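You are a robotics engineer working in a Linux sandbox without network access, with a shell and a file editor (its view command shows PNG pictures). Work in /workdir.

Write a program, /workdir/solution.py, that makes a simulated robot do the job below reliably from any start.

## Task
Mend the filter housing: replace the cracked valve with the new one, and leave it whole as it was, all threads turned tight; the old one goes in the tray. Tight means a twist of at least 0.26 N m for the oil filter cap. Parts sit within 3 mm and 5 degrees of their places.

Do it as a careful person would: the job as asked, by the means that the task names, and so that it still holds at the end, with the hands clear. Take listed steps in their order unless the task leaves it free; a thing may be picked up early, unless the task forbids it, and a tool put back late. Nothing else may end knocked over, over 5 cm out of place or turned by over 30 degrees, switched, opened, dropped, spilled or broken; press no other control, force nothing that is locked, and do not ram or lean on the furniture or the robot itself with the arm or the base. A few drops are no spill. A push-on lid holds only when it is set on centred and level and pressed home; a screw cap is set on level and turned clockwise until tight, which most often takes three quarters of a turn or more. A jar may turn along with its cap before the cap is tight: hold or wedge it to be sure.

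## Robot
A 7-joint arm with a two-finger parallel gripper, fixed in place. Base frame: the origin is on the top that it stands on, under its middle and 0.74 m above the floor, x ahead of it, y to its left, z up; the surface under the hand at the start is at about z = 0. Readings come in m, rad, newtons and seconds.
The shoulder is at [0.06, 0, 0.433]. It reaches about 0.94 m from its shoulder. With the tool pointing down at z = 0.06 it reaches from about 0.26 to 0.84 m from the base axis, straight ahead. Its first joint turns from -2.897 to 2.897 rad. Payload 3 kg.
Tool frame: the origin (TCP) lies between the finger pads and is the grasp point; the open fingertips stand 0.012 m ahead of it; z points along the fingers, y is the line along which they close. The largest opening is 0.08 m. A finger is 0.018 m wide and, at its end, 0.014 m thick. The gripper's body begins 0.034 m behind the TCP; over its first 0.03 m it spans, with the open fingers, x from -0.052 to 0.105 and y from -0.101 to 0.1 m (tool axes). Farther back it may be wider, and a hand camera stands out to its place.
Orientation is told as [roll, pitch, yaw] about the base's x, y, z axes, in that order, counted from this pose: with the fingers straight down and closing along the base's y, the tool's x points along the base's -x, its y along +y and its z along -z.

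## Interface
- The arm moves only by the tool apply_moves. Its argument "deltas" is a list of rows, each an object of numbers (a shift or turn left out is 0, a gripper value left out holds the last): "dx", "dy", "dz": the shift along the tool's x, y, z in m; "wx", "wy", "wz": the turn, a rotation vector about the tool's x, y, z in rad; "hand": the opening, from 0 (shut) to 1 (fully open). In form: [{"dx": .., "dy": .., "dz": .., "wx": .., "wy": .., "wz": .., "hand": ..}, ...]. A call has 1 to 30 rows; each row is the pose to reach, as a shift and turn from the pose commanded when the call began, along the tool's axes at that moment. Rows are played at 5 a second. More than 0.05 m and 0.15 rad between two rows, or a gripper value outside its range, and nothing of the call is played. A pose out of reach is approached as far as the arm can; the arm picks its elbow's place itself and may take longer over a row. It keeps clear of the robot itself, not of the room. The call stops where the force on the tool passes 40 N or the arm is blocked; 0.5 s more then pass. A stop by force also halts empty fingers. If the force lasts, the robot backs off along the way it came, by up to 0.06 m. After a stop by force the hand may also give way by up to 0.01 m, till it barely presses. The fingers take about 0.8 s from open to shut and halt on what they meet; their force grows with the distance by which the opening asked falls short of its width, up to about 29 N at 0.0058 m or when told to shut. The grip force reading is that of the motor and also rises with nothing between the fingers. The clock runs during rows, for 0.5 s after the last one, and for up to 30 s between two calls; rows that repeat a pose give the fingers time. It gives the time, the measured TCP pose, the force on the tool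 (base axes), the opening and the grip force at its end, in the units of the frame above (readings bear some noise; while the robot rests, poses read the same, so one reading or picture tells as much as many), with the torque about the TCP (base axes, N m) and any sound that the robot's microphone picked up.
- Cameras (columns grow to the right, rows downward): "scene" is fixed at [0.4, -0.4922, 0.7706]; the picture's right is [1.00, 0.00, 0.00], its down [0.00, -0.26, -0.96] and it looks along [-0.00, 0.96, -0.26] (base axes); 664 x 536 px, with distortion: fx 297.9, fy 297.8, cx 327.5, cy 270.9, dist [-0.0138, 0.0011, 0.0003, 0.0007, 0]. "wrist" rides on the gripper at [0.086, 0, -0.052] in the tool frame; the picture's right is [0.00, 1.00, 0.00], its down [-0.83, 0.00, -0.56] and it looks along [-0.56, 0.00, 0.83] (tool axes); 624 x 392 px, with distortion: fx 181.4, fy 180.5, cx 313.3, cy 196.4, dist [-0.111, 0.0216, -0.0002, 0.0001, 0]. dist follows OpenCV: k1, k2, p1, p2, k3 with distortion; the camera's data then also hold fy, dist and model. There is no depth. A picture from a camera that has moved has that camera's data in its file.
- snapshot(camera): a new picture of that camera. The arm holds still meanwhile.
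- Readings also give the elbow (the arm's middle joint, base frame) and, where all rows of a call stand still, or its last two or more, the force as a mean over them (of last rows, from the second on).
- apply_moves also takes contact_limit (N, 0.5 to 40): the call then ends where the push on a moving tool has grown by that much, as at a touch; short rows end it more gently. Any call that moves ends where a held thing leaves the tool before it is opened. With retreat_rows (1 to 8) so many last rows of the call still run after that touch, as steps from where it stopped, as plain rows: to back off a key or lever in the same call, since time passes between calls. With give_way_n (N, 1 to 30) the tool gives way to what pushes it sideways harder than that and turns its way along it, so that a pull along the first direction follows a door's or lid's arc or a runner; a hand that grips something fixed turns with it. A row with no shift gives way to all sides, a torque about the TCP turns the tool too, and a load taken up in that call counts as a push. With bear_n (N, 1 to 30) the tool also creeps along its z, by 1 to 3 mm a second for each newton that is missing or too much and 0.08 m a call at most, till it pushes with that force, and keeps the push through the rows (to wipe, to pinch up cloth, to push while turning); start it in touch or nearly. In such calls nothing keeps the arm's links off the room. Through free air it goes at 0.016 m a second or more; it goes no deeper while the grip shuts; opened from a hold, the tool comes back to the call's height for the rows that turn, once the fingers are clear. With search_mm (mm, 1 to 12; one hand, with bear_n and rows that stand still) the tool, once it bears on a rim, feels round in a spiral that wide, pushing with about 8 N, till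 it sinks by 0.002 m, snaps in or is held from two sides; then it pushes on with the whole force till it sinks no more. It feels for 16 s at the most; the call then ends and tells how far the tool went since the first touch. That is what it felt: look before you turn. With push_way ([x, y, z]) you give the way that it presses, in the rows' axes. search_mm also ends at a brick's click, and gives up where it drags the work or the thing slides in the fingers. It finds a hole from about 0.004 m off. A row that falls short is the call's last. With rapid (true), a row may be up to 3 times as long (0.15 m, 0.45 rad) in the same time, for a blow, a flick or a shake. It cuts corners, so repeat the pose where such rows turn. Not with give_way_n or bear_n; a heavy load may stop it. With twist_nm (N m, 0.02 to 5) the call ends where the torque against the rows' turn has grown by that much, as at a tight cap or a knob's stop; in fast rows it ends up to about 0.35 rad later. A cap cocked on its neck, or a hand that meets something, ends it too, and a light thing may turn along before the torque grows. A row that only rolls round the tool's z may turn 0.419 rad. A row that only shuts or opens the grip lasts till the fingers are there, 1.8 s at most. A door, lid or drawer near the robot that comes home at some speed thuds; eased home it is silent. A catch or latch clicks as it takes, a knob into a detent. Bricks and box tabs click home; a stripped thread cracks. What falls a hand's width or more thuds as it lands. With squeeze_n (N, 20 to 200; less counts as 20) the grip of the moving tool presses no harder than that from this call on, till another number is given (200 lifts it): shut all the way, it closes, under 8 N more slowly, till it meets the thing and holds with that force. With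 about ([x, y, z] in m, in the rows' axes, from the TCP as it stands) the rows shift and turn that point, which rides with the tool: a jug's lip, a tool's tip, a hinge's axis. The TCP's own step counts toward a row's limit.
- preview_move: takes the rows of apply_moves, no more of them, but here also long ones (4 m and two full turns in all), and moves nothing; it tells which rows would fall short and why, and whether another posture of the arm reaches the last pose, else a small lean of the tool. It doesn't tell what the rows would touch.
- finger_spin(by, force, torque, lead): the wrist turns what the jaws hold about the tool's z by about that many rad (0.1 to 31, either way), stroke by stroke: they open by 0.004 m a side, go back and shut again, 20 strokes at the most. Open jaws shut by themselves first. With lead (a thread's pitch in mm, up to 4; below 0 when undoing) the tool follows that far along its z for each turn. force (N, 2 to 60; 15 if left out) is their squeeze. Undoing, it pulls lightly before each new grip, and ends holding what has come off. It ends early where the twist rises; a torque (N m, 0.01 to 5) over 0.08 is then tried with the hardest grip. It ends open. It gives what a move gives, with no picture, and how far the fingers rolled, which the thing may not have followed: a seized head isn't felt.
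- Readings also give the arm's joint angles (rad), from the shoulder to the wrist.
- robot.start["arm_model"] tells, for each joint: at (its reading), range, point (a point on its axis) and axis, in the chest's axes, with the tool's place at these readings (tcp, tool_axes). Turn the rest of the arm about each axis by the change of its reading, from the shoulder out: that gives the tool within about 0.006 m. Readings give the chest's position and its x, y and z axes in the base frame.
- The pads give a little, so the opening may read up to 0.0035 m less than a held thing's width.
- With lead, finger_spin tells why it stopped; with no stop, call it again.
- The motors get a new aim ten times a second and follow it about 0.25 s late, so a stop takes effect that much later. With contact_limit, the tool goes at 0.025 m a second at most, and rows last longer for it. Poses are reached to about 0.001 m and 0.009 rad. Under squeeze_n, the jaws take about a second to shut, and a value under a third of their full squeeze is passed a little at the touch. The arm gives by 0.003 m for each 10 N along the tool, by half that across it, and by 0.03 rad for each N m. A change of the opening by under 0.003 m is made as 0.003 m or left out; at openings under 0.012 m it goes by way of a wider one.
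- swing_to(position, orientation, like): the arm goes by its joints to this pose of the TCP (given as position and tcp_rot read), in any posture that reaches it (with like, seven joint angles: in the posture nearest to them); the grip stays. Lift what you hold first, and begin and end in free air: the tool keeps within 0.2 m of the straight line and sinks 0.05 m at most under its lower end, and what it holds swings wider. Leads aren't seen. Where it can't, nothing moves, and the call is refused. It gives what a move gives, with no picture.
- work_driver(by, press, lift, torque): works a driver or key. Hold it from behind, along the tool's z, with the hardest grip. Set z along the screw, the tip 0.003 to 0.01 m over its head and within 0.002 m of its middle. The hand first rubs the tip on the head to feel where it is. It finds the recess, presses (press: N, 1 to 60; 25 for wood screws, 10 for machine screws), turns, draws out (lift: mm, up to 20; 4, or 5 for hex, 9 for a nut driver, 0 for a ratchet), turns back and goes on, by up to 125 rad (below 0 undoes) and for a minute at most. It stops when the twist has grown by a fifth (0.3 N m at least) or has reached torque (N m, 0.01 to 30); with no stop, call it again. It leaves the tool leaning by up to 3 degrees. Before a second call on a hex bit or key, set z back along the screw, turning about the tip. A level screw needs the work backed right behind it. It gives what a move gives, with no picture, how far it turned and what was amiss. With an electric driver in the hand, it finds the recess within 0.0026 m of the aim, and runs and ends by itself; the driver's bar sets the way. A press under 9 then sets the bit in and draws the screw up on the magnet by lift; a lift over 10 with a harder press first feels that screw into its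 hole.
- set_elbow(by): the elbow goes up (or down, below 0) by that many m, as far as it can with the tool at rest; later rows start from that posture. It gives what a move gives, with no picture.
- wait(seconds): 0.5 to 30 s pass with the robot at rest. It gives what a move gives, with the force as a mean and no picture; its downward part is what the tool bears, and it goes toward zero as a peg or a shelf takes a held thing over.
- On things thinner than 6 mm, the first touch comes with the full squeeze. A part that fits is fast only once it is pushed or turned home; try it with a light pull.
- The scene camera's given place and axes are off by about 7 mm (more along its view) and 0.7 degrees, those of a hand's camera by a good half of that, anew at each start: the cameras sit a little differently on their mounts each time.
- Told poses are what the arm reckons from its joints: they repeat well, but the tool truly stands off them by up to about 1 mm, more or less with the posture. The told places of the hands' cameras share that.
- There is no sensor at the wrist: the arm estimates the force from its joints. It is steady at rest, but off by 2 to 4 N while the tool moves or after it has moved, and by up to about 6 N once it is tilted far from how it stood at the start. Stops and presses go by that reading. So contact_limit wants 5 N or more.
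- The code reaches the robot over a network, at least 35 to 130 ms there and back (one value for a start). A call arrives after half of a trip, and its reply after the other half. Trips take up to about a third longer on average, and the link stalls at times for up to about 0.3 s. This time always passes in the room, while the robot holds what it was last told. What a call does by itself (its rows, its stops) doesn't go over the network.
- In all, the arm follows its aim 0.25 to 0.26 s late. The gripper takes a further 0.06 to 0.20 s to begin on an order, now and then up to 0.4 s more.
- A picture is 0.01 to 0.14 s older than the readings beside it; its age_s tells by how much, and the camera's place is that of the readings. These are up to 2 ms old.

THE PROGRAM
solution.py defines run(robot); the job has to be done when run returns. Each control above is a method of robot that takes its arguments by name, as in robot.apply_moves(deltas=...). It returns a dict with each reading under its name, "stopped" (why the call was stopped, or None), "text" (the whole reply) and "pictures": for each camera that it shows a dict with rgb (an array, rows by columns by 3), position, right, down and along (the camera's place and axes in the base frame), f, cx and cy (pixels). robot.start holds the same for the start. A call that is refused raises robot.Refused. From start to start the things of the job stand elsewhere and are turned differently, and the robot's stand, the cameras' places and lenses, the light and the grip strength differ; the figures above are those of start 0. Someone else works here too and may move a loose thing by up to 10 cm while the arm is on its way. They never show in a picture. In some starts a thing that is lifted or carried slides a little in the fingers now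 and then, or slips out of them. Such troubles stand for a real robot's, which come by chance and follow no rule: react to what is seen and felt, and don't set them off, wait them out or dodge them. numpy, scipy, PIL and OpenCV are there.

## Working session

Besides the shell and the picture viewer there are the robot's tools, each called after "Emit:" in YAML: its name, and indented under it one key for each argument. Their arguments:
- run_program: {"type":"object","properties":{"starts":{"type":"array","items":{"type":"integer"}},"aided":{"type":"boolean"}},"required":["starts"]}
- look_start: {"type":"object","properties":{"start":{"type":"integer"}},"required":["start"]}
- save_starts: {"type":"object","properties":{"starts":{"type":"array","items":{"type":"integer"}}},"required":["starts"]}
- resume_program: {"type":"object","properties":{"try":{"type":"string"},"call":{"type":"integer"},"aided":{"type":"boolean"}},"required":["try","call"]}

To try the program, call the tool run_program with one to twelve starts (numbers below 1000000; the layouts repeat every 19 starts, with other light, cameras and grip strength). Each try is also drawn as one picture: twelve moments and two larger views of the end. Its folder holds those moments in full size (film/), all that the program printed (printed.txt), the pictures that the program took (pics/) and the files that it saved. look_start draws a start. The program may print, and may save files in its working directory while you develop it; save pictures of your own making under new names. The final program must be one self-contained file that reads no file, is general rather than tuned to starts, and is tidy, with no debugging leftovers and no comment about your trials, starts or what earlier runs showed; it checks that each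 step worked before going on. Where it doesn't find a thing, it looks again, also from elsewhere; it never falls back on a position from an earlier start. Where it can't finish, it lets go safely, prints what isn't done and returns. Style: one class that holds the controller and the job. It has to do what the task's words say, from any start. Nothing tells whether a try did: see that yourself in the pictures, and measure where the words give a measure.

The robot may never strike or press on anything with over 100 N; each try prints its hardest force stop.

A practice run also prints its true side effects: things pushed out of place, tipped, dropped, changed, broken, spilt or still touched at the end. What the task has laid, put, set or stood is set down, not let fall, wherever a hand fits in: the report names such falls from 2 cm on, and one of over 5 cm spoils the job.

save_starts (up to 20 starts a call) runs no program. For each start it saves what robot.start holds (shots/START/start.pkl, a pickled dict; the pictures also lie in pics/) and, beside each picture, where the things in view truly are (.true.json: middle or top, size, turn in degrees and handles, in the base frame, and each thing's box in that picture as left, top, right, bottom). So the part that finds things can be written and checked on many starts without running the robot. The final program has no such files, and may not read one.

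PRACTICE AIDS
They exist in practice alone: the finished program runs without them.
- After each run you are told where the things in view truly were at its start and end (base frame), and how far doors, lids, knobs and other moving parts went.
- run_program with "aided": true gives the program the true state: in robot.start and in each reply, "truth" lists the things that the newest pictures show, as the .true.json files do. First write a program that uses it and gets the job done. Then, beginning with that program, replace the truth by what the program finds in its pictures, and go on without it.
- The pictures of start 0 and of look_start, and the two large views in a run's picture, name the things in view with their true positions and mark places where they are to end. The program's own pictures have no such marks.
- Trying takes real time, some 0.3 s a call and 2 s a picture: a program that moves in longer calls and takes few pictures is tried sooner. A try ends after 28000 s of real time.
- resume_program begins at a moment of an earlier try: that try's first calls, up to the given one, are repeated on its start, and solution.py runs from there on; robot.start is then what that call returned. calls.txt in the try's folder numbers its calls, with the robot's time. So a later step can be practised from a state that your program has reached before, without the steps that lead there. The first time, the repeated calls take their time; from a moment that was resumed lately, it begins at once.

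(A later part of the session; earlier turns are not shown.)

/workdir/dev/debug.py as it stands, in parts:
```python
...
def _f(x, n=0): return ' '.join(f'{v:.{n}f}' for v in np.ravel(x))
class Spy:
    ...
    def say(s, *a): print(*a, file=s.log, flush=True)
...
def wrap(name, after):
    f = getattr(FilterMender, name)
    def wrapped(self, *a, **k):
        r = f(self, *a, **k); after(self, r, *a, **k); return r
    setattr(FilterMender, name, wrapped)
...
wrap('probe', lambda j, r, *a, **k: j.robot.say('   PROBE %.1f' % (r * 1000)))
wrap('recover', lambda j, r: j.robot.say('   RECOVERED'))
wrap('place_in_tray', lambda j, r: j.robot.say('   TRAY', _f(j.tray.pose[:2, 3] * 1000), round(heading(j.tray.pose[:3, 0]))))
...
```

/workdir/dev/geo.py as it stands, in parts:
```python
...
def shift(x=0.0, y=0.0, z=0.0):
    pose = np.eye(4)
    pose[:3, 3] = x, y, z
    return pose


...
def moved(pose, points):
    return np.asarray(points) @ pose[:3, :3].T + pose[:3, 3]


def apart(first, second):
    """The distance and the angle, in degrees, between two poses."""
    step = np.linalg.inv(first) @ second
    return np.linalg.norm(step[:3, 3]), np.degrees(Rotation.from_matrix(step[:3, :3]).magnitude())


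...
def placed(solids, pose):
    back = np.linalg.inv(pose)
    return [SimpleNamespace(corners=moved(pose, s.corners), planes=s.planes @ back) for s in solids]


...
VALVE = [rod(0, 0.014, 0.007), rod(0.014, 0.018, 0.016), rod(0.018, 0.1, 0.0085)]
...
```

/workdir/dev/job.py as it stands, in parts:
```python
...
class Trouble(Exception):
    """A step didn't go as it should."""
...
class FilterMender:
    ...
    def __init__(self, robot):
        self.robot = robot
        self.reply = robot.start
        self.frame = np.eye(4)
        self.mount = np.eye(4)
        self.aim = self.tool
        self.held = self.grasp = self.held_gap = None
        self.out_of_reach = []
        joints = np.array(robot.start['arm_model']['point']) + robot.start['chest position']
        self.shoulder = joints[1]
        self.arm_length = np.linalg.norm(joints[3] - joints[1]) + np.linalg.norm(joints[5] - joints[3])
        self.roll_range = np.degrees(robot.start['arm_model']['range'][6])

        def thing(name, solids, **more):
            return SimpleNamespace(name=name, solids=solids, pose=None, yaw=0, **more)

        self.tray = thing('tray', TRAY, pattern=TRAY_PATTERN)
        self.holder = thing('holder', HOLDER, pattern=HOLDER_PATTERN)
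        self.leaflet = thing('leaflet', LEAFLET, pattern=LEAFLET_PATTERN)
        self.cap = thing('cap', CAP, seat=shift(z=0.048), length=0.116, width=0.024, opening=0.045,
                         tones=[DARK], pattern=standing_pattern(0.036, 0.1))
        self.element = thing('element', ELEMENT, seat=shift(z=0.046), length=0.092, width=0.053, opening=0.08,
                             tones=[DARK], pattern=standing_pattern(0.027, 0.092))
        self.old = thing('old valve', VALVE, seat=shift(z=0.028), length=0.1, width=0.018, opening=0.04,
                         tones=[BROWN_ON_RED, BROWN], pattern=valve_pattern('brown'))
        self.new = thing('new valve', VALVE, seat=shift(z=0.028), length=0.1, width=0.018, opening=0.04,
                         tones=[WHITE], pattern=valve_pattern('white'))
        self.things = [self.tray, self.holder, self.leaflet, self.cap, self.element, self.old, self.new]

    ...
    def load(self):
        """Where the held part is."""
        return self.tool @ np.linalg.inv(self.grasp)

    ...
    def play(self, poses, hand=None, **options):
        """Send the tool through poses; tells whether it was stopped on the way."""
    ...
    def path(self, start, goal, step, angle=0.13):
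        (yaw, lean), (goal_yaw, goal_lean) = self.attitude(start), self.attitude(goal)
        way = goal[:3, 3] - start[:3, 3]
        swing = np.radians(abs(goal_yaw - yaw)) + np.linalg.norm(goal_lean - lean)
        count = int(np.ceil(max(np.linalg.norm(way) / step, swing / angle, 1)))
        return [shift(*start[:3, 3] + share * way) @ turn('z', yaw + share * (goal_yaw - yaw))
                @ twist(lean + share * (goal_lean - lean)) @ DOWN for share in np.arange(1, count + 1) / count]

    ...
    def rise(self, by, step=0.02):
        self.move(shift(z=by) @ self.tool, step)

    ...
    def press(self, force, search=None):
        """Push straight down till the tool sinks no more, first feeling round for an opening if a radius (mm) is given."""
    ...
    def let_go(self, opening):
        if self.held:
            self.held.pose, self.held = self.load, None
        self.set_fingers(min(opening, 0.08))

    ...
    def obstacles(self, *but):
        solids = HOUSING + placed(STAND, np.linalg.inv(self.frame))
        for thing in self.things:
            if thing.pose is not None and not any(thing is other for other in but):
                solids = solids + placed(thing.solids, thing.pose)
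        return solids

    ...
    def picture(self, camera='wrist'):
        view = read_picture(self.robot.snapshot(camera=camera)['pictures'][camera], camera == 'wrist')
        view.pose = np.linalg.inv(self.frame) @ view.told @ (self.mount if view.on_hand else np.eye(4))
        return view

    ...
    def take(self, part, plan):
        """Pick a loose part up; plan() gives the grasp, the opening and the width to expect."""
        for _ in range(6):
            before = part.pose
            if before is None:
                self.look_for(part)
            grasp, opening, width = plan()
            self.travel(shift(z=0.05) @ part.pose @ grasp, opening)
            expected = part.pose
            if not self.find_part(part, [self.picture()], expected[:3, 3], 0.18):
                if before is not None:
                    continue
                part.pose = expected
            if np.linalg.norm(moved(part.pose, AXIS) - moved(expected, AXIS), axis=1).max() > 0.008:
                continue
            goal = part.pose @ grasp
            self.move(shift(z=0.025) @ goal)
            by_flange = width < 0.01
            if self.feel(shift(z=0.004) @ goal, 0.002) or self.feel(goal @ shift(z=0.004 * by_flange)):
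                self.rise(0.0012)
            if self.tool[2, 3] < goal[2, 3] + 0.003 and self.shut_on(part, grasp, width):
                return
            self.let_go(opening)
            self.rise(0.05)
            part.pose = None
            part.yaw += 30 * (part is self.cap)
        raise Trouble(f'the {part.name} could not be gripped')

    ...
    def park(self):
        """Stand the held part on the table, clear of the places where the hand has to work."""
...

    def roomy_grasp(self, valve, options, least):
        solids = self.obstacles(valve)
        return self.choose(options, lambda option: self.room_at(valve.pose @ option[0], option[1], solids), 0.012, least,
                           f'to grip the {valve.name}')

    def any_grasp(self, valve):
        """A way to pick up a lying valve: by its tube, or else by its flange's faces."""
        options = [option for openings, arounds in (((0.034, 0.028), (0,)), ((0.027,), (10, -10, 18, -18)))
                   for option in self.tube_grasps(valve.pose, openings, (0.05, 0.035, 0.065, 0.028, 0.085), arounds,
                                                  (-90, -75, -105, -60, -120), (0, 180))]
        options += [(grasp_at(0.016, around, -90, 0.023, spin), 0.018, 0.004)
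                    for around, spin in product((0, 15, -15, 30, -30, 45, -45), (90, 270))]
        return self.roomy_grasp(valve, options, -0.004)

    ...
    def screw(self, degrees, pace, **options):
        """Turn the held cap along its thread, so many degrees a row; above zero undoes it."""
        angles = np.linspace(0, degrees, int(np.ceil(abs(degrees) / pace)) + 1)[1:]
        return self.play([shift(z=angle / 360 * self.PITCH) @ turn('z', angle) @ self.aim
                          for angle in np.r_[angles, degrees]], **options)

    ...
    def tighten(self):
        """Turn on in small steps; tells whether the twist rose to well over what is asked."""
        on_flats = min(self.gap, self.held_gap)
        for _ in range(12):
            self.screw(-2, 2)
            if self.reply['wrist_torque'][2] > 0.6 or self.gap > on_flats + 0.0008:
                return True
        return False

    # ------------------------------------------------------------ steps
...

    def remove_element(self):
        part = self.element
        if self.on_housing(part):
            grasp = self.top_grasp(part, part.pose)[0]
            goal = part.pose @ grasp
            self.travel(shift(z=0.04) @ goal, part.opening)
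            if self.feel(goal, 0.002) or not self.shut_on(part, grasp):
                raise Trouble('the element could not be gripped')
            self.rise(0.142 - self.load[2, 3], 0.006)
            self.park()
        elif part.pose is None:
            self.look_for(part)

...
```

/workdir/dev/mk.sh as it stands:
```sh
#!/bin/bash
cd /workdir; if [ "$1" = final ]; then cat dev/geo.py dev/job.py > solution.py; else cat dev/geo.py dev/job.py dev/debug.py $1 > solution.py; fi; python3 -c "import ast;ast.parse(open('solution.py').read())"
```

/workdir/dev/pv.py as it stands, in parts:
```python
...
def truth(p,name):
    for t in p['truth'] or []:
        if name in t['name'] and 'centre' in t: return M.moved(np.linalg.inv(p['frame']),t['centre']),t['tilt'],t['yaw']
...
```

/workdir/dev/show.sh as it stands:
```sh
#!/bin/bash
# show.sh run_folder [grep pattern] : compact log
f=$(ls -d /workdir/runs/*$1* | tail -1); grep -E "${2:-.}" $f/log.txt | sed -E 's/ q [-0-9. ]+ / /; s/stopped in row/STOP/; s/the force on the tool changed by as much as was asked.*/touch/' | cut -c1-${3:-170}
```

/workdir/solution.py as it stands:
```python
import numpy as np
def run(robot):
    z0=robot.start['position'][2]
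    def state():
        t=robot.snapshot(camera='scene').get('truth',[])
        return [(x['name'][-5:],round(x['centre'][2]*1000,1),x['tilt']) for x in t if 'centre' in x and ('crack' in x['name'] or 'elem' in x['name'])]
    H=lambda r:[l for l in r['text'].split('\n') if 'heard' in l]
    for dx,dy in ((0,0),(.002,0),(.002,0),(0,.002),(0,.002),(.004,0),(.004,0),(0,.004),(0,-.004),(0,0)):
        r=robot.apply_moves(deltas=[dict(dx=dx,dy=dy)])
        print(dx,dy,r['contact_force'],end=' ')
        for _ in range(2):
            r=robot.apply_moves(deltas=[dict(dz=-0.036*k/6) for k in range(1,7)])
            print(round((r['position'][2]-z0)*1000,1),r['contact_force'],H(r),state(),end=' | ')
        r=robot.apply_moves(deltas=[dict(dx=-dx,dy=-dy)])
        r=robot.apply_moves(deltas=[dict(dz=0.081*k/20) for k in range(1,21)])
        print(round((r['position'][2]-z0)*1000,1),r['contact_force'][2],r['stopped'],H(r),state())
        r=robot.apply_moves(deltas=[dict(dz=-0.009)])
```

```bash
cd /workdir; python3 - <<'E'
s=open('dev/job.py').read()
s=s.replace("out_of_reach","ruled_out")
s=s.replace('''            self.rise(0.142 - self.load[2, 3], 0.006)
            self.park()
''','''            self.draw_element_off()
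            self.park()
''')
s=s.replace('''    def remove_element(self):''','''    def draw_element_off(self):
        """Pull the held element off the valve; pressing it sideways jams the valve in its seat."""
        seated = shift(z=self.element.seat[2, 3] - self.load[2, 3]) @ self.aim
        for aside in (0.005, -0.006, 0.008, -0.009):
            for lift in np.arange(self.aim[2, 3] - seated[2, 3], 0.108, 0.012):
                self.play(self.path(self.aim, shift(z=lift) @ seated @ shift(y=aside * (1 + 4 * lift)), 0.006))
                if 'heard: pop' in self.reply['text']:
                    break
            else:
                return
            self.play([shift(z=lift) @ seated] * 2)
            self.press(28)
        raise Trouble('the valve keeps coming out with the element')

    def remove_element(self):''')
s=s.replace('''        on_flats = min(self.gap, self.held_gap)
        for _ in range(12):
            self.screw(-2, 2)
            if self.reply['wrist_torque'][2] > 0.6 or self.gap > on_flats + 0.0008:
                return True
        return False
''','''        on_flats = min(self.gap, self.held_gap)
        for _ in range(14):
            self.screw(-2, 2)
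            if self.reply['wrist_torque'][2] > 1.0 or self.gap > on_flats + 0.0006:
                return True
        return False
''')
s=s.replace('''        """Turn on in small steps; tells whether the twist rose to well over what is asked."""''','''        """Turn on in small steps; tells whether the cap came to its stop, where its flats prise the fingers apart."""''')
s=s.replace('''    def roomy_grasp(self, valve, options, least):
        solids = self.obstacles(valve)
''','''    def roomy_grasp(self, valve, options, least):
        solids = self.obstacles(valve) + placed(VALVE[1:2], valve.pose)
''')
s=s.replace("(0.05, 0.035, 0.065, 0.028, 0.085)","(0.05, 0.04, 0.065, 0.033, 0.085)")
s=s.replace('''            self.let_go(opening)
            self.rise(0.05)
            part.pose = None
            part.yaw += 30 * (part is self.cap)
''','''            self.let_go(opening)
            self.rise(0.05)
            self.ruled_out.append(goal)
            part.yaw += 15 * (part is self.cap)
''')
open('dev/job.py','w').write(s)
d=open('dev/debug.py').read()
d=d.replace("wrap('recover', lambda j, r: j.robot.say('   RECOVERED'))","""def _rec(j, r):
    if j.robot.truth: j.picture('scene'); j.picture()
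    j.robot.say('   RECOVERED', *[f"{n[-13:]} {_f(moved(np.linalg.inv(j.frame), t['centre']) * 1000)} t{t['tilt']};" for n, t in j.robot.truth.items() if 'centre' in t and ('filter' in n or n.endswith('valve'))])
wrap('recover', _rec)""")
open('dev/debug.py','w').write(d)
E
dev/mk.sh
```

```text
(no output)
```

Emit:
run_program:
  starts: [0,7,8,9,10,11,12,13,14,15,16,17]
  aided: true

```text
start 0: the program ran to its end; ended at 274 s after 141 calls; force stops 0; side effects: none; picture: runs/030_start0/film.png
truly, at the start (base frame, m): new valve middle [0.274, 0.618, 0.013], turned -174.0 degrees; oil filter cap middle [0.23, 0.364, 0.106], turned 45.0 degrees; scrap tray top [0.505, 0.485, 0.004], turned 45.0 degrees; tray middle [0.505, 0.485, 0.014], turned 45.0 degrees; valve holder middle [0.392, 0.569, 0.01], turned 45.0 degrees
truly, at the end (base frame, m): oil filter element middle [0.32, 0.176, 0.046], turned -16.0 degrees; new valve middle [0.42, 0.337, 0.014], turned 76.0 degrees; oil filter cap middle [0.025, 0.357, 0.058], turned -75.0 degrees; cracked valve middle [0.228, 0.364, 0.08], turned 44.0 degrees; valve holder middle [0.392, 0.569, 0.01], turned 45.0 degrees; leaflet middle [0.063, 0.651, 0.133], turned 45.0 degrees; tray middle [0.505, 0.485, 0.014], turned 45.0 degrees
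ready_valve: the new valve slipped out of the fingers
remove_valve: a pose was out of reach
remove_valve: the arm was stopped: stopped in row 4: the arm was blocked (forearm on something outside); the commanded pose is now the measured one
remove_valve: the arm was stopped: stopped in row 3: the arm was blocked (forearm on something outside); the commanded pose is now the measured one
remove_valve: the arm was stopped: stopped in row 3: the arm was blocked (forearm on something outside); the commanded pose is now the measured one
Not done: remove valve, fit valve, fit element, fit cap
calls 141 sim 274.0 cpu 26

start 7: the program ran to its end; ended at 569 s after 279 calls; force stops 0; side effects: none; picture: runs/030_start7/film.png
truly, at the start (base frame, m): new valve middle [0.367, 0.552, 0.013], turned 38.0 degrees; oil filter cap middle [0.23, 0.435, 0.106], turned 45.0 degrees; scrap tray top [0.506, 0.555, 0.004], turned 45.0 degrees; leaflet middle [0.108, 0.685, 0.133], turned 44.0 degrees; valve holder middle [0.392, 0.64, 0.01], turned 45.0 degrees; tray middle [0.506, 0.555, 0.014], turned 45.0 degrees
truly, at the end (base frame, m): oil filter cap middle [0.23, 0.435, 0.106], turned 45.0 degrees; cracked valve middle [0.511, 0.552, 0.018], turned 135.0 degrees; scrap tray top [0.506, 0.555, 0.004], turned 45.0 degrees; leaflet middle [0.108, 0.685, 0.133], turned 44.0 degrees; valve holder middle [0.392, 0.64, 0.01], turned 45.0 degrees; tray middle [0.506, 0.555, 0.014], turned 45.0 degrees
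calls 279 sim 568.7 cpu 22

start 8: the program ran to its end; ended at 576 s after 278 calls; force stops 0; side effects: none; picture: runs/030_start8/film.png
truly, at the start (base frame, m): new valve middle [0.466, 0.465, 0.013], turned -109.0 degrees; oil filter cap middle [0.301, 0.435, 0.106], turned 45.0 degrees; scrap tray top [0.576, 0.555, 0.004], turned 45.0 degrees; leaflet middle [0.19, 0.575, 0.133], turned 44.0 degrees
truly, at the end (base frame, m): oil filter cap middle [0.301, 0.435, 0.106], turned 45.0 degrees; cracked valve middle [0.572, 0.56, 0.018], turned 135.0 degrees; scrap tray top [0.576, 0.555, 0.004], turned 45.0 degrees; leaflet middle [0.19, 0.575, 0.133], turned 44.0 degrees; valve holder middle [0.463, 0.64, 0.01], turned 45.0 degrees; tray middle [0.576, 0.555, 0.014], turned 45.0 degrees
calls 278 sim 575.6 cpu 21

start 9: the program ran to its end; ended at 554 s after 276 calls; force stops 0; side effects: none; picture: runs/030_start9/film.png
truly, at the start (base frame, m): new valve middle [0.374, 0.616, 0.013], turned 42.0 degrees; oil filter cap middle [0.265, 0.47, 0.106], turned 45.0 degrees; scrap tray top [0.541, 0.59, 0.004], turned 45.0 degrees; leaflet middle [0.184, 0.715, 0.133], turned 47.0 degrees; valve holder middle [0.428, 0.675, 0.01], turned 45.0 degrees; tray middle [0.541, 0.59, 0.014], turned 45.0 degrees
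truly, at the end (base frame, m): oil filter cap middle [0.265, 0.47, 0.106], turned 45.0 degrees; cracked valve middle [0.536, 0.594, 0.018], turned 135.0 degrees; scrap tray top [0.541, 0.59, 0.004], turned 45.0 degrees; leaflet middle [0.184, 0.715, 0.133], turned 47.0 degrees; valve holder middle [0.428, 0.675, 0.01], turned 45.0 degrees; tray middle [0.541, 0.59, 0.014], turned 45.0 degrees
calls 276 sim 553.6 cpu 21

start 10: the program ran to its end; ended at 559 s after 280 calls; force stops 0; side effects: none; picture: runs/030_start10/film.png
truly, at the start (base frame, m): new valve middle [0.333, 0.732, 0.013], turned 96.0 degrees; oil filter cap middle [0.265, 0.47, 0.106], turned 45.0 degrees; scrap tray top [0.541, 0.591, 0.004], turned 45.0 degrees; leaflet middle [0.009, 0.598, 0.133], turned 40.0 degrees
truly, at the end (base frame, m): oil filter cap middle [0.265, 0.47, 0.106], turned 45.0 degrees; cracked valve middle [0.545, 0.586, 0.018], turned 135.0 degrees; scrap tray top [0.541, 0.591, 0.004], turned 45.0 degrees; leaflet middle [0.009, 0.598, 0.133], turned 40.0 degrees; valve holder middle [0.428, 0.675, 0.01], turned 45.0 degrees; tray middle [0.541, 0.591, 0.014], turned 45.0 degrees
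calls 280 sim 559.0 cpu 23

start 11: the program ran to its end; ended at 601 s after 297 calls; force stops 0; side effects: none; picture: runs/030_start11/film.png
truly, at the start (base frame, m): new valve middle [0.299, 0.706, 0.013], turned 82.0 degrees; oil filter cap middle [0.265, 0.47, 0.106], turned 45.0 degrees; scrap tray top [0.541, 0.591, 0.004], turned 45.0 degrees; leaflet middle [0.085, 0.738, 0.133], turned 43.0 degrees
truly, at the end (base frame, m): oil filter cap middle [0.265, 0.47, 0.106], turned 45.0 degrees; cracked valve middle [0.545, 0.586, 0.018], turned 135.0 degrees; scrap tray top [0.541, 0.591, 0.004], turned 45.0 degrees; leaflet middle [0.085, 0.738, 0.133], turned 43.0 degrees; valve holder middle [0.428, 0.675, 0.01], turned 45.0 degrees; tray middle [0.541, 0.591, 0.014], turned 45.0 degrees
fit_cap: the cap slipped out of the fingers
calls 297 sim 601.0 cpu 27

start 12: the program ran to its end; ended at 689 s after 343 calls; force stops 0; side effects: none; picture: runs/030_start12/film.png
truly, at the start (base frame, m): new valve middle [0.069, -0.674, 0.013], turned -141.0 degrees; oil filter cap middle [0.145, -0.52, 0.106], turned -90.0 degrees; scrap tray top [0.035, -0.8, 0.004], turned -90.0 degrees
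truly, at the end (base frame, m): oil filter cap middle [0.145, -0.52, 0.106], turned -90.0 degrees; cracked valve middle [0.04, -0.797, 0.018], turned 0.0 degrees; scrap tray top [0.035, -0.8, 0.004], turned -90.0 degrees; leaflet middle [0.381, -0.434, 0.133], turned -82.0 degrees; valve holder middle [0.175, -0.78, 0.01], turned -90.0 degrees; tray middle [0.035, -0.8, 0.014], turned -90.0 degrees
fit_valve: the new valve is not down on its seat
calls 343 sim 689.2 cpu 34

start 13: the program ran to its end; ended at 574 s after 286 calls; force stops 0; side effects: none; picture: runs/030_start13/film.png
truly, at the start (base frame, m): new valve middle [0.681, -0.409, 0.013], turned 15.0 degrees; oil filter cap middle [0.4, -0.265, 0.106], turned -45.0 degrees; scrap tray top [0.52, -0.541, 0.004], turned -45.0 degrees; leaflet middle [0.541, -0.101, 0.133], turned -42.0 degrees; tray middle [0.52, -0.541, 0.014], turned -45.0 degrees; valve holder middle [0.605, -0.428, 0.01], turned -45.0 degrees
truly, at the end (base frame, m): oil filter cap middle [0.4, -0.265, 0.106], turned -45.0 degrees; cracked valve middle [0.516, -0.545, 0.018], turned 45.0 degrees; scrap tray top [0.52, -0.541, 0.004], turned -45.0 degrees; leaflet middle [0.541, -0.101, 0.133], turned -42.0 degrees; valve holder middle [0.605, -0.428, 0.01], turned -45.0 degrees; tray middle [0.52, -0.541, 0.014], turned -45.0 degrees
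calls 286 sim 574.0 cpu 33

start 14: the program ran to its end; ended at 603 s after 323 calls; force stops 0; side effects: none; picture: runs/030_start14/film.png
truly, at the start (base frame, m): new valve middle [0.239, 0.609, 0.013], turned 112.0 degrees; oil filter cap middle [0.265, 0.47, 0.106], turned 45.0 degrees; scrap tray top [0.541, 0.591, 0.004], turned 45.0 degrees
truly, at the end (base frame, m): oil filter cap middle [0.265, 0.47, 0.106], turned 45.0 degrees; cracked valve middle [0.544, 0.586, 0.018], turned 135.0 degrees; scrap tray top [0.541, 0.591, 0.004], turned 45.0 degrees; leaflet middle [0.098, 0.691, 0.133], turned 45.0 degrees; valve holder middle [0.428, 0.675, 0.01], turned 45.0 degrees; tray middle [0.541, 0.591, 0.014], turned 45.0 degrees
fit_valve: there is no room to grip the new valve
calls 323 sim 602.7 cpu 25

start 15: the program ran to its end; ended at 558 s after 281 calls; force stops 1, the hardest at 56 N; side effects: none; picture: runs/030_start15/film.png
truly, at the start (base frame, m): new valve middle [0.342, 0.682, 0.013], turned -51.0 degrees; oil filter cap middle [0.265, 0.4, 0.106], turned 45.0 degrees; scrap tray top [0.541, 0.52, 0.004], turned 45.0 degrees; leaflet middle [0.055, 0.536, 0.133], turned 27.0 degrees
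truly, at the end (base frame, m): oil filter cap middle [0.265, 0.4, 0.106], turned 45.0 degrees; cracked valve middle [0.545, 0.524, 0.018], turned 135.0 degrees; scrap tray top [0.541, 0.52, 0.004], turned 45.0 degrees; leaflet middle [0.055, 0.536, 0.133], turned 27.0 degrees; valve holder middle [0.428, 0.605, 0.01], turned 45.0 degrees; tray middle [0.541, 0.52, 0.014], turned 45.0 degrees
calls 281 sim 557.5 cpu 23

start 16: the program ran to its end; ended at 556 s after 278 calls; force stops 0; side effects: none; picture: runs/030_start16/film.png
truly, at the start (base frame, m): new valve middle [0.443, 0.472, 0.016], turned -164.0 degrees; oil filter cap middle [0.3, 0.435, 0.106], turned 45.0 degrees; scrap tray top [0.576, 0.555, 0.004], turned 45.0 degrees
truly, at the end (base frame, m): oil filter cap middle [0.3, 0.435, 0.106], turned 45.0 degrees; cracked valve middle [0.581, 0.551, 0.018], turned 135.0 degrees; scrap tray top [0.576, 0.555, 0.004], turned 45.0 degrees; leaflet middle [0.158, 0.607, 0.133], turned 36.0 degrees; valve holder middle [0.463, 0.64, 0.01], turned 45.0 degrees; tray middle [0.576, 0.555, 0.014], turned 45.0 degrees
calls 278 sim 555.8 cpu 20

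start 17: the program ran to its end; ended at 582 s after 296 calls; force stops 0; side effects: none; picture: runs/030_start17/film.png
truly, at the start (base frame, m): new valve middle [0.324, 0.616, 0.013], turned -67.0 degrees; oil filter cap middle [0.3, 0.435, 0.106], turned 45.0 degrees; scrap tray top [0.576, 0.555, 0.004], turned 45.0 degrees; leaflet middle [0.147, 0.636, 0.133], turned 43.0 degrees; valve holder middle [0.463, 0.64, 0.01], turned 45.0 degrees; tray middle [0.576, 0.555, 0.014], turned 45.0 degrees
truly, at the end (base frame, m): oil filter cap middle [0.3, 0.435, 0.113], turned 133.0 degrees; cracked valve middle [0.575, 0.556, 0.018], turned 135.0 degrees; scrap tray top [0.576, 0.555, 0.004], turned 45.0 degrees
fit_cap: the cap slipped out of the fingers
fit_cap: the cap was not found
fit_cap: the cap was not found
fit_cap: the cap was not found
Not done: fit cap
calls 296 sim 581.6 cpu 70
```

```bash
cd /workdir; for s in 17 11 12; do echo == $s; dev/show.sh 030_start$s . 160 | grep -m1 -B12 -A6 TROUBLE; done; echo == 15; dev/show.sh 030_start15 . 200 | grep -B4 -A3 'passed\|40 N\|force stop' | head -20
```

```text
== 17
228 screw_cap_down<fit_cap<attempt t453 p -0.5 0.8 170.5 F -5 -0 4 Tz0.01 gap24.0 
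229 screw<screw_cap_down<fit_cap t458 p 0.7 -0.7 169.1 F -3 0 3 Tz0.05 gap24.0 
230 screw<screw_cap_down<fit_cap t459 p 0.7 -0.7 169.0 F -6 2 3 Tz0.08 gap24.0 out of reach, approached as far as the arm can: row 2 (row 2: joint 1, 7 at its e
231 screw<tighten<screw_cap_down t460 p 0.7 -0.9 169.0 F -3 9 -0 Tz0.10 gap24.0 
232 screw<tighten<screw_cap_down t461 p 0.6 -1.0 169.0 F -3 12 0 Tz0.13 gap24.0 
233 screw<tighten<screw_cap_down t462 p 0.7 -1.1 169.0 F -4 19 -0 Tz0.04 gap24.0 
234 screw<tighten<screw_cap_down t463 p 0.7 -1.2 169.1 F -1 26 -3 Tz0.11 gap24.0 
235 screw<tighten<screw_cap_down t464 p 0.7 -1.5 169.2 F -1 28 -6 Tz0.18 gap24.0 
236 screw<tighten<screw_cap_down t465 p 1.7 -3.5 170.3 F 2 29 -7 Tz0.04 gap24.0 
237 screw<tighten<screw_cap_down t466 p 3.0 -5.6 171.7 F 4 28 -7 Tz-0.03 gap24.0 
238 screw<tighten<screw_cap_down t467 p 3.7 -7.5 172.8 F 7 30 -13 Tz-0.08 gap24.0 
239 screw<tighten<screw_cap_down t470 p 4.0 -22.5 175.6 F -1 -1 -1 Tz0.05 gap0.0 STOP 2: the held thing left the tool; the commanded pose is now t
   TROUBLE the cap slipped out of the fingers
240 set_fingers<let_go<recover t471 p 4.1 -22.5 175.6 F -1 -1 -1 Tz0.04 gap30.0 
241 move<rise<recover t472 p 4.3 -22.1 215.9 F -2 1 -1 Tz-0.05 gap30.0 
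242 snapshot picture<_rec<attempt
243 snapshot picture<_rec<attempt
   RECOVERED new valve -0 0 78 t0; il filter cap -0 0 113 t0; ilter element 0 1 92 t0; cracked valve 280 -109 18 t95;
244 move<travel<picture_from t474 p 4.2 -22.1 329.6 F -1 -0 1 Tz-0.02 gap30.0 
== 11
   PROBE 137.6
192 move<rise<push_home t385 p 0.2 0.0 170.2 F -0 0 -2 Tz-0.15 gap0.0 
193 move<travel<take t387 p -149.8 -125.0 170.5 F -1 1 -1 Tz0.01 gap45.0 
194 move<travel<take t388 p -149.4 -125.1 164.1 F -2 1 1 Tz0.07 gap45.0 
195 snapshot picture<take<fit_cap
   FOUND cap -149.4 -125.7 58.0 err 0.6 -0.6 0.0 tilt 0/0
196 move<take<fit_cap t389 p -149.1 -125.6 138.7 F -1 0 0 Tz0.00 gap45.0 
197 feel<take<fit_cap t392 p -149.4 -126.4 117.1 F -1 -0 1 Tz-0.01 gap45.0 
198 feel<take<fit_cap t393 p -149.9 -125.6 113.5 F -1 -0 0 Tz-0.05 gap45.0 
199 set_fingers<shut_on<take t394 p -149.8 -125.6 113.5 F -1 -0 0 Tz-0.04 gap23.6 
200 set_fingers<shut_on<take t395 p -149.9 -125.6 113.5 F -2 -0 0 Tz-0.07 gap23.6 
201 move<travel<fit_cap t397 p -150.2 -125.4 208.3 F -1 -0 -2 Tz-0.15 gap0.0 STOP 5: the held thing left the tool; the commanded pose is now t
   TROUBLE the cap slipped out of the fingers
202 set_fingers<let_go<recover t398 p -150.2 -125.6 208.1 F -1 0 -2 Tz-0.15 gap30.0 
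203 move<rise<recover t400 p -150.3 -125.7 248.1 F -1 -0 -3 Tz0.05 gap30.0 
204 snapshot picture<_rec<attempt
205 snapshot picture<_rec<attempt
   RECOVERED new valve 1 -0 78 t0; il filter cap -149 -121 58 t0; ilter element 1 -0 92 t0; cracked valve 280 -117 18 t95;
206 move<travel<picture_from t401 p -151.0 -126.1 329.9 F -1 1 -2 Tz-0.14 gap30.0 
== 12
169 set_fingers<probe<push_home t347 p -0.1 0.0 173.3 F 1 -1 0 Tz-0.17 gap0.0 
170 feel<probe<push_home t352 p -0.6 0.2 150.6 F 0 0 0 Tz0.01 gap0.0 
171 feel<probe<push_home t355 p 0.2 0.4 144.8 F -1 -0 0 Tz-0.12 gap0.0 STOP 11: touch
   PROBE 132.3
172 press<push_home<fit_valve t358 p 0.7 -0.7 144.4 F -7 -2 25 Tz-0.10 gap0.0 
173 move<rise<push_home t358 p -0.2 -0.2 150.7 F 0 -1 -0 Tz-0.07 gap0.0 
174 move<rise<push_home t359 p 1.0 -0.3 155.0 F 0 -2 2 Tz-0.05 gap0.0 
175 move<travel<probe t360 p -0.4 0.1 155.0 F 0 -1 1 Tz-0.05 gap0.0 
176 set_fingers<probe<push_home t361 p -0.4 0.0 154.9 F 0 -1 1 Tz-0.04 gap0.0 
177 feel<probe<push_home t365 p 0.2 0.3 144.9 F 0 0 1 Tz-0.01 gap0.0 STOP 15: touch
   PROBE 132.4
178 move<rise<push_home t366 p -0.6 -0.5 164.9 F -0 -1 -1 Tz0.04 gap0.0 
   TROUBLE the new valve is not down on its seat
179 set_fingers<let_go<recover t367 p -0.6 -0.5 164.8 F -0 -1 -1 Tz0.02 gap30.1 
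180 move<rise<recover t368 p -0.4 0.0 204.5 F -0 1 -2 Tz-0.11 gap30.1 
181 snapshot picture<_rec<attempt
182 snapshot picture<_rec<attempt
   RECOVERED new valve 2 1 82 t3; il filter cap -151 -125 58 t0; ilter element -70 -123 46 t0; cracked valve 277 -104 18 t95;
183 move<travel<pull_valve t372 p -0.2 -5.5 204.3 F -1 -0 -0 Tz-0.21 gap40.0 
== 15
200 feel<fit_cap<attempt t389 p 0.1 -0.0 256.2 F -0 3 1 Tz0.06 gap23.5 
201 feel<fit_cap<attempt t392 p -0.2 0.1 241.7 F -0 3 2 Tz0.13 gap23.5 
202 feel<fit_cap<attempt t398 p -0.1 -0.4 196.4 F 1 3 -1 Tz0.12 gap23.5 
203 feel<fit_cap<attempt t400 p -0.0 -0.0 177.0 F 0 4 1 Tz0.05 gap23.5 
204 press<fit_cap<attempt t402 p 0.5 0.0 170.8 F 0 4 1 Tz0.03 gap23.5 STOP 8: the force on the tool passed its limit at 56 N (the readi
205 press<fit_cap<attempt t405 p 0.5 0.0 170.8 F -2 4 5 Tz0.00 gap23.5 
206 set_fingers<let_go<fit_cap t406 p 0.5 0.0 170.8 F -1 4 2 Tz0.00 gap44.6 
207 move<rise<fit_cap t408 p 0.0 -0.2 200.0 F -1 4 -0 Tz-0.24 gap44.6 
```

```bash
cd /workdir; grep -v snapshot runs/030_start0/log.txt | tail -42 | cut -c1-190; for s in 0 7 8 9 10 11 12 13 14 15 16 17; do echo -n "$s: "; grep HOLD runs/030_start$s/log.txt | sed -E 's/   HOLD (new |old )?([a-z])[a-z]* err/\2/; s/tilt //' | tr '\n' '|'; echo; done
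```

```text
101 draw_element_off<remove_element<attempt t222 p -3.0 1.3 132.0 F 6 -2 -15 Tz0.08 gap54.0 q 0.5 0.4 0.5 2.6 -0.9 0.2 -0.0 
102 draw_element_off<remove_element<attempt t224 p -3.7 1.1 143.9 F 7 -2 -13 Tz0.19 gap54.0 q 0.4 0.3 0.5 2.6 -0.8 0.3 -0.1 
103 draw_element_off<remove_element<attempt t225 p -4.3 1.5 156.3 F 6 -2 -15 Tz0.07 gap54.0 q 0.4 0.3 0.6 2.7 -0.7 0.3 -0.2 
104 draw_element_off<remove_element<attempt t226 p -4.9 1.6 168.6 F 5 -1 -15 Tz0.05 gap54.0 q 0.3 0.3 0.7 2.7 -0.6 0.3 -0.2 
105 draw_element_off<remove_element<attempt t227 p -5.1 2.5 184.7 F 5 -2 -14 Tz-0.03 gap54.0 q 0.2 0.2 0.8 2.7 -0.5 0.3 -0.3 
106 draw_element_off<remove_element<attempt t229 p -5.7 2.8 197.9 F 4 -3 -12 Tz0.14 gap54.0 q 0.2 0.1 0.9 2.7 -0.4 0.3 -0.4 
107 draw_element_off<remove_element<attempt t230 p -5.7 4.1 211.4 F -0 -1 -1 Tz0.02 gap54.0 q 0.1 0.1 1.0 2.7 -0.2 0.4 -0.6 
108 draw_element_off<remove_element<attempt t231 p -5.9 3.7 219.5 F -0 -0 1 Tz0.12 gap54.0 q 0.1 0.0 1.1 2.7 -0.0 0.4 -0.6 
109 draw_element_off<remove_element<attempt t232 p -6.2 4.1 232.0 F -2 -2 -1 Tz-0.04 gap54.0 q 0.1 -0.1 1.1 2.7 0.1 0.4 -0.8 
110 move<travel<set_down t236 p -71.3 -194.2 232.7 F 0 0 0 Tz0.03 gap54.0 q -0.0 -0.3 0.8 3.0 0.6 0.5 -0.6 
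111 move<travel<set_down t238 p -68.9 -195.4 97.5 F -0 -1 1 Tz0.14 gap54.0 q 0.1 0.4 0.2 2.7 -1.5 0.1 1.0 
   HOLD element err 0.2 0.8 0.5 tilt 0.4/1
113 feel<set_down<park t240 p -69.9 -195.1 84.4 F -0 -0 2 Tz0.12 gap54.0 q 0.2 0.5 0.1 2.7 -1.6 0.1 1.1 
114 feel<set_down<park t243 p -69.9 -195.1 78.8 F 0 0 3 Tz0.05 gap54.0 q 0.2 0.5 0.1 2.6 -1.7 0.1 1.2 stopped in row 8: the force on the tool changed by as much as was asked; th
115 set_fingers<let_go<set_down t244 p -69.9 -195.1 78.8 F -1 1 2 Tz0.11 gap80.2 q 0.2 0.5 0.1 2.6 -1.7 0.1 1.2 
116 move<rise<set_down t245 p -69.7 -194.8 119.0 F 0 1 -1 Tz0.09 gap80.2 q 0.1 0.3 0.2 2.8 -1.3 0.1 0.8 
117 move<travel<pull_valve t247 p -69.9 -195.1 169.0 F 0 0 1 Tz0.02 gap80.2 q -0.4 0.1 0.9 3.0 -0.3 0.2 0.1 
118 move<travel<pull_valve t252 p -3.5 -12.1 169.3 F -5 -0 4 Tz-0.60 gap39.9 q -0.4 1.3 0.9 2.1 -2.9 -0.6 0.8  out of reach, approached as far as the arm can: row 22 (row 22: joint 5, 6 at i
119 move<travel<pull_valve t253 p -3.8 -8.8 169.3 F -3 -1 6 Tz-0.37 gap39.9 q -0.4 1.3 0.9 2.1 -2.9 -0.6 0.8  out of reach, approached as far as the arm can: row 2 (row 2: joint 5, 6 at its 
   TROUBLE a pose was out of reach
120 set_fingers<let_go<recover t254 p -3.8 -8.9 169.3 F -3 -1 6 Tz-0.36 gap39.9 q -0.4 1.3 0.9 2.1 -2.9 -0.6 0.8 
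121 move<rise<recover t255 p -4.3 -9.0 209.3 F -5 -1 3 Tz-0.52 gap39.9 q -0.4 1.2 0.9 2.2 -2.9 -0.6 0.9 
   RECOVERED new valve 115 -154 14 t95; il filter cap -150 140 58 t0; ilter element -70 -197 46 t0; cracked valve -2 1 80 t2;
124 move<travel<pull_valve t257 p -1.0 -4.4 209.1 F -6 -1 4 Tz-0.56 gap39.9 q -0.5 1.3 0.9 2.3 -2.7 -0.4 0.7 
125 straighten_arm<travel<pull_valve t258 p -0.6 -4.4 209.1 F -5 -0 4 Tz-0.48 gap39.9 q -0.4 1.1 0.7 2.4 -2.1 -0.6 0.2  out of reach, approached as far as the arm can: row 1
126 move<travel<pull_valve t260 p -1.3 -5.2 157.2 F -5 -0 5 Tz-0.33 gap39.9 q -0.3 1.3 0.7 2.3 -2.2 -0.5 0.1 stopped in row 4: the arm was blocked (forearm on something outside); the c the f
   TROUBLE the arm was stopped: stopped in row 4: the arm was blocked (forearm on something outside); the commanded pose is now the measured one
127 set_fingers<let_go<recover t261 p -1.1 -5.4 157.4 F -5 -1 5 Tz-0.35 gap39.9 q -0.3 1.3 0.7 2.3 -2.2 -0.5 0.1 
128 move<rise<recover t262 p -1.0 -5.7 197.0 F -4 -1 3 Tz-0.33 gap39.9 q -0.4 1.2 0.7 2.4 -2.2 -0.5 0.2 
   RECOVERED new valve 115 -154 14 t95; il filter cap -150 140 58 t0; ilter element -70 -197 46 t0; cracked valve -2 1 80 t2;
131 move<travel<pull_valve t264 p -0.8 -4.2 197.0 F -5 -1 5 Tz-0.37 gap39.9 q -0.4 1.2 0.7 2.4 -2.2 -0.5 0.2 
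132 straighten_arm<travel<pull_valve t264 p -0.9 -4.3 197.0 F -6 -0 4 Tz-0.53 gap39.9 q -0.4 1.2 0.7 2.4 -2.1 -0.5 0.1  out of reach, approached as far as the arm can: row 1
133 move<travel<pull_valve t266 p -1.7 -4.7 158.6 F -6 -1 5 Tz-0.47 gap39.9 q -0.4 1.3 0.7 2.3 -2.2 -0.5 0.1 stopped in row 3: the arm was blocked (forearm on something outside); the c the f
   TROUBLE the arm was stopped: stopped in row 3: the arm was blocked (forearm on something outside); the commanded pose is now the measured one
134 set_fingers<let_go<recover t267 p -1.6 -4.8 159.0 F -6 -1 5 Tz-0.47 gap39.9 q -0.4 1.3 0.7 2.3 -2.2 -0.5 0.1 
135 move<rise<recover t268 p -1.3 -4.9 198.6 F -5 -1 3 Tz-0.39 gap39.9 q -0.4 1.2 0.7 2.4 -2.2 -0.5 0.2 
   RECOVERED new valve 115 -154 14 t95; il filter cap -150 140 58 t0; ilter element -70 -197 46 t0; cracked valve -2 1 80 t2;
138 move<travel<pull_valve t269 p -1.3 -4.9 198.5 F -5 -1 3 Tz-0.40 gap39.9 q -0.4 1.2 0.7 2.4 -2.2 -0.5 0.2 
139 straighten_arm<travel<pull_valve t270 p -1.5 -4.5 199.0 F -5 -1 4 Tz-0.35 gap39.9 q -0.4 1.2 0.7 2.4 -2.1 -0.5 0.1  out of reach, approached as far as the arm can: row 1
140 move<travel<pull_valve t272 p -2.8 -5.7 170.0 F -5 -0 2 Tz-0.50 gap39.9 q -0.4 1.2 0.7 2.3 -2.2 -0.5 0.1 stopped in row 3: the arm was blocked (forearm on something outside); the c the f
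   TROUBLE the arm was stopped: stopped in row 3: the arm was blocked (forearm on something outside); the commanded pose is now the measured one
141 move<rise<run t274 p -2.9 -5.7 229.6 F -5 -1 4 Tz-0.47 gap39.9 q -0.4 1.1 0.8 2.4 -2.2 -0.5 0.3  hardest press of base, trunk or arm so far: 33 N
0: c -0.7 0.5 0.0 0.2/0|e 0.2 0.8 0.5 0.4/1|
7: v -0.2 -0.8 0.3 94.7/96|c -0.9 -0.5 -0.2 0.1/1|e -1.6 -0.6 0.7 0.1/0|v -1.1 -0.7 -0.5 94.8/95|v -1.3 -1.4 -0.7 95.0/95|v -0.1 -1.1 -0.2 0.2/0|e -0.1 -0.9 0.5 0.1/0|c 0.6 -0.4 0.0 0.2/0|
8: v 0.6 -0.2 0.2 95.1/95|c 0.5 0.8 -0.9 0.3/0|e 0.6 -1.8 1.4 0.3/1|v 0.6 -0.0 1.5 95.3/96|v 0.8 -0.5 1.1 95.0/96|v -0.3 0.2 0.6 0.4/1|e -0.0 -0.0 -0.8 0.2/1|c -0.6 -0.1 -0.5 0.2/0|
9: v 1.2 -1.0 -0.4 95.0/96|c 1.1 -0.3 -1.5 0.2/0|e 0.8 -1.3 -0.7 0.1/0|v 1.2 -0.4 0.9 95.1/96|v 1.6 -0.3 0.0 95.0/96|v 1.0 -0.6 -0.1 0.3/0|e 0.9 -0.2 0.4 0.2/0|c 1.6 -0.7 -0.5 0.2/0|
10: v -1.3 0.4 -1.1 94.9/94|c -0.9 0.0 -0.5 0.1/0|e 0.0 -0.2 -0.3 0.2/0|v 1.1 -0.2 -0.4 94.7/96|v 0.8 -0.4 0.6 94.9/96|v -0.1 -0.1 -0.2 0.3/1|e 0.4 0.0 0.4 0.1/0|c -0.7 -0.1 0.4 0.2/1|
11: v -0.6 1.1 -0.7 94.9/94|c 0.1 0.5 0.9 0.1/0|e 0.5 0.5 0.3 0.1/1|v 0.8 1.2 0.1 95.0/96|v 0.9 1.4 -0.5 94.7/95|v 0.1 -0.3 -0.2 0.2/0|e 0.4 0.6 0.8 0.2/0|c 1.3 0.4 0.1 0.2/0|
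12: v -0.6 -0.8 -0.3 94.9/95|c 0.4 0.1 -0.1 0.3/0|e -0.4 -1.6 0.9 0.3/1|v 2.3 -0.4 0.2 94.9/96|v 2.0 -0.7 0.4 95.1/96|v -0.6 -0.2 1.4 0.2/0|v -3.8 -0.1 2.1 94.8/97|v -0.4 -0.0 0.7 0.1/1|e -0.3 0.3 0.2 0.3/1|c 0.1 -0.2 -0.3 0.2/0|
13: v 0.5 0.7 0.2 95.1/95|c 0.4 0.7 2.0 0.2/1|e -0.2 0.2 -0.1 0.1/0|v -0.6 0.2 -0.2 95.1/97|v 0.1 0.5 0.5 94.6/96|v 0.3 -0.1 -0.1 0.3/0|e 0.2 0.8 0.1 0.3/1|c -0.8 0.4 0.5 0.2/0|
14: v 0.2 0.1 2.1 94.8/94|c 0.3 -0.3 -0.2 0.1/0|e 0.1 0.5 0.4 0.3/0|v 1.1 0.5 0.9 94.9/96|v 1.4 -0.1 0.3 94.7/95|v -0.1 -0.6 0.7 95.2/95|v 0.0 0.4 -0.6 0.1/0|e -0.3 -0.1 -0.7 0.3/0|c -0.4 0.0 0.3 0.2/0|
15: v -0.1 -0.6 -0.2 94.7/94|c 0.8 0.6 2.5 0.1/0|e -0.4 0.1 1.2 0.3/0|v -6.5 0.2 0.6 94.7/96|v -5.9 -0.1 0.6 94.9/96|v -0.2 0.6 0.7 0.4/1|e -0.0 0.3 0.8 0.4/0|c 0.4 0.5 0.1 0.2/0|
16: v -0.6 -0.2 0.5 94.8/94|c 0.3 -0.2 -0.7 0.1/0|e 1.2 -0.3 -0.4 0.1/0|v 1.3 -0.4 0.6 94.9/96|v 1.3 0.4 -0.2 94.7/96|v 0.3 -0.1 0.6 0.3/1|e 0.8 0.1 1.4 0.2/0|c 0.5 0.7 0.2 0.1/0|
17: v -0.3 -3.4 -0.3 94.9/94|c 0.5 -0.6 0.3 0.1/0|e -0.3 0.1 0.0 0.2/1|v 0.1 -0.1 -0.7 94.8/96|v 0.9 -0.5 -0.4 94.8/95|v 0.1 0.7 0.1 0.2/0|e -0.0 -0.4 0.2 0.3/0|c -0.0 -0.1 4.3 0.0/0|
```

```bash
cd /workdir; python3 - <<'E'
import pickle,numpy as np
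s=pickle.load(open('shots/0/start.pkl','rb'))
for k,v in s['arm_model'].items(): print(k,np.round(v,3).tolist() if not isinstance(v,str) else v)
E
q(){ grep ' q ' runs/030_start$1/log.txt | sed -E 's/^([0-9]+) ([a-z_]+)<([a-z_]+)<?([a-z_]*) t[0-9]+ p ([-0-9]+)\.. ([-0-9]+)\.. ([-0-9]+)\.. .* q (([-0-9.]+ ){7}).*/\1 \2<\4 [\5 \6 \7] \8/' | awk -v n=$2 'NR%n==0'; }; q 17 7 | head -36; echo; q 0 5 | head -22
```

```text
at [0.807, -0.18, 0.033, 2.533, 0.009, 0.787, 0.833]
range [[-2.862, 2.862], [-1.728, 1.728], [-2.862, 2.862], [0.105, 3.037], [-2.862, 2.862], [-0.576, 3.124], [-3.648, 2.077]]
point [[0.06, 0.0, 0.0], [0.06, 0.0, 0.0], [0.021, -0.041, 0.311], [0.075, 0.02, 0.326], [0.297, 0.265, 0.113], [0.297, 0.265, 0.113], [0.356, 0.33, 0.006]]
axis [[0.0, 0.0, 1.0], [-0.722, 0.692, 0.0], [-0.124, -0.129, 0.984], [-0.744, 0.668, -0.006], [0.477, 0.525, -0.705], [-0.74, 0.673, 0.0], [0.0, 0.001, -1.0]]
13 move<take [173 90 310] 1.0 0.5 0.2 1.8 0.1 0.6 -0.8 
23 move<ready_valve [177 106 62] 0.9 1.0 0.2 1.6 0.1 0.4 -1.4 
30 move<set_down [177 107 174] 0.8 0.8 0.3 1.7 0.1 0.5 -1.4 
38 move<set_down [68 -159 78] 1.3 0.8 -0.5 2.0 0.7 0.6 1.1 
45 screw<remove_cap [0 -0 163] 1.0 0.4 0.1 2.4 -0.1 0.4 -1.8 
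52 set_fingers<grip_cap [0 0 162] 1.6 0.4 -0.5 2.4 0.5 0.4 1.0 
59 move<unscrew_cap [-0 -0 164] 1.6 0.4 -0.4 2.4 0.4 0.4 0.8 
66 unscrew_cap<attempt [-0 -0 165] 1.0 0.4 0.1 2.4 -0.1 0.4 -1.8 
73 screw<remove_cap [0 -0 167] 1.0 0.4 0.1 2.4 -0.1 0.4 -1.8 
80 set_fingers<grip_cap [0 -0 167] 1.6 0.4 -0.5 2.4 0.5 0.4 1.0 
87 move<unscrew_cap [0 -0 169] 1.6 0.4 -0.5 2.4 0.5 0.4 1.0 
94 move<set_down [-150 -125 265] 0.7 -0.3 0.1 2.9 0.1 0.5 -0.0 
102 move<remove_element [0 -0 164] 0.7 0.4 0.3 2.4 -0.3 0.4 -0.5 
109 draw_element_off<attempt [-4 1 155] 0.7 0.4 0.3 2.4 -0.4 0.4 -0.5 
116 move<set_down [-70 -164 97] 0.5 0.5 0.1 2.6 -0.5 0.1 -2.0 
124 straighten_arm<pull_valve [0 -3 154] 0.4 0.7 0.3 2.2 1.2 1.1 -2.8 
131 move<picture_from [242 -106 163] 0.8 0.8 0.0 1.8 -0.2 0.1 -3.0 
141 move<set_down [243 -109 59] 0.8 1.0 -0.0 1.6 -0.2 0.0 -2.9 
150 set_fingers<take [138 -159 16] 1.3 1.3 -0.7 1.3 0.8 1.3 -0.4 
158 feel<attempt [0 -6 121] 1.0 0.7 -0.3 2.1 1.5 1.4 -2.9 
165 set_fingers<push_home [0 -0 173] 1.8 0.5 -0.7 2.4 0.6 0.5 -1.2 
173 feel<fit_element [-69 -164 82] 1.1 0.5 -0.2 2.5 0.9 0.1 -2.6 
181 feel<attempt [-0 0 210] 1.8 0.3 -0.7 2.4 0.4 0.5 -1.6 
188 move<fit_element [-1 0 161] 1.7 0.4 -0.5 2.4 0.5 0.4 -1.7 
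195 move<push_home [0 -0 170] 1.8 0.5 -0.6 2.4 0.6 0.5 -1.2 
203 set_fingers<take [-150 -125 113] 1.3 0.4 -0.2 2.8 1.2 0.1 -1.9 
211 feel<attempt [0 0 176] 2.9 -1.2 -1.8 2.3 -1.4 1.1 -2.0 
218 straighten_arm<probe [-0 0 205] 2.9 -1.0 -1.8 2.3 -1.3 1.0 0.0 
225 move<screw_cap_down [-0 0 170] 2.9 -1.2 -1.8 2.3 -1.4 1.2 -1.0 
232 screw<screw_cap_down [0 -1 169] 2.9 -1.2 -1.9 2.3 -1.4 1.1 2.1 
239 screw<screw_cap_down [4 -22 175] 2.9 -1.0 -1.9 2.3 -1.2 1.0 2.1 
250 move<picture_from [260 -40 299] 1.4 0.9 -0.7 1.3 0.6 1.2 -0.1 
262 move<picture_from [140 41 339] 1.7 0.5 -0.7 1.8 0.4 1.0 -1.5 
273 move<picture_from [-50 -120 331] 1.7 -0.3 -0.9 2.6 -0.4 0.8 -1.3 
284 move<picture_from [-0 -99 328] 2.6 0.3 -1.8 2.4 0.4 0.8 -0.2 
294 move<picture_from [-50 -120 300] 1.9 -0.3 -1.1 2.6 -0.4 0.7 -1.2 

9 move<find_housing [-0 -19 219] 1.3 0.0 -0.2 2.7 -0.0 0.4 1.9 
17 move<ready_valve [197 138 43] 0.8 1.0 0.3 1.8 -0.2 0.4 -3.2 
22 move<ready_valve [200 138 48] 0.9 1.0 0.3 1.8 -0.2 0.4 -3.2 
27 move<recover [115 -159 148] 1.5 0.6 -0.7 2.3 0.6 0.6 -0.5 
35 move<unscrew_cap [0 -0 161] 1.7 0.2 -0.4 2.7 0.4 0.3 1.1 
40 screw<remove_cap [-0 -0 163] 1.0 0.2 0.1 2.7 -0.1 0.2 -1.7 
45 move<unscrew_cap [0 -0 162] 1.7 0.2 -0.4 2.7 0.4 0.3 1.1 
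50 unscrew_cap<attempt [0 0 164] 1.0 0.2 0.1 2.7 -0.1 0.2 -1.7 
55 set_fingers<grip_cap [-0 0 164] 1.7 0.2 -0.4 2.7 0.4 0.3 1.1 
60 unscrew_cap<attempt [0 -0 165] 1.0 0.2 0.1 2.7 -0.1 0.2 -1.7 
65 set_fingers<grip_cap [0 -0 165] 1.7 0.2 -0.4 2.7 0.4 0.3 1.1 
70 set_fingers<unscrew_cap [-0 -0 166] 1.0 0.2 0.1 2.7 -0.1 0.2 -1.7 
75 screw<remove_cap [-0 0 168] 1.1 0.2 0.0 2.7 -0.0 0.2 -1.5 
80 move<unscrew_cap [-0 -1 168] 1.6 0.2 -0.4 2.7 0.3 0.3 0.9 
85 screw<remove_cap [0 -0 170] 1.0 0.2 0.1 2.7 -0.1 0.2 -1.7 
91 feel<park [-150 140 119] 1.2 0.4 0.3 2.7 -0.9 0.1 1.5 
96 move<remove_element [-0 0 165] 0.3 0.3 0.7 2.7 -0.6 0.3 -0.2 
101 draw_element_off<attempt [-3 1 132] 0.5 0.4 0.5 2.6 -0.9 0.2 -0.0 
106 draw_element_off<attempt [-5 2 197] 0.2 0.1 0.9 2.7 -0.4 0.3 -0.4 
111 move<set_down [-68 -195 97] 0.1 0.4 0.2 2.7 -1.5 0.1 1.0 
117 move<pull_valve [-69 -195 169] -0.4 0.1 0.9 3.0 -0.3 0.2 0.1 
124 move<pull_valve [-1 -4 209] -0.5 1.3 0.9 2.3 -2.7 -0.4 0.7 Traceback (most recent call last):
  File "<stdin>", line 3, in <module>
    return _wrapfunc(a, 'round', decimals=decimals, out=out)
    return _wrapit(obj, method, *args, **kwds)
    result = getattr(arr, method)(*args, **kwds)
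numpy._core._exceptions._UFuncOutputCastingError: Cannot cast ufunc 'multiply' output from dtype('float64') to dtype('bool') with casting rule 'same_kind'
```

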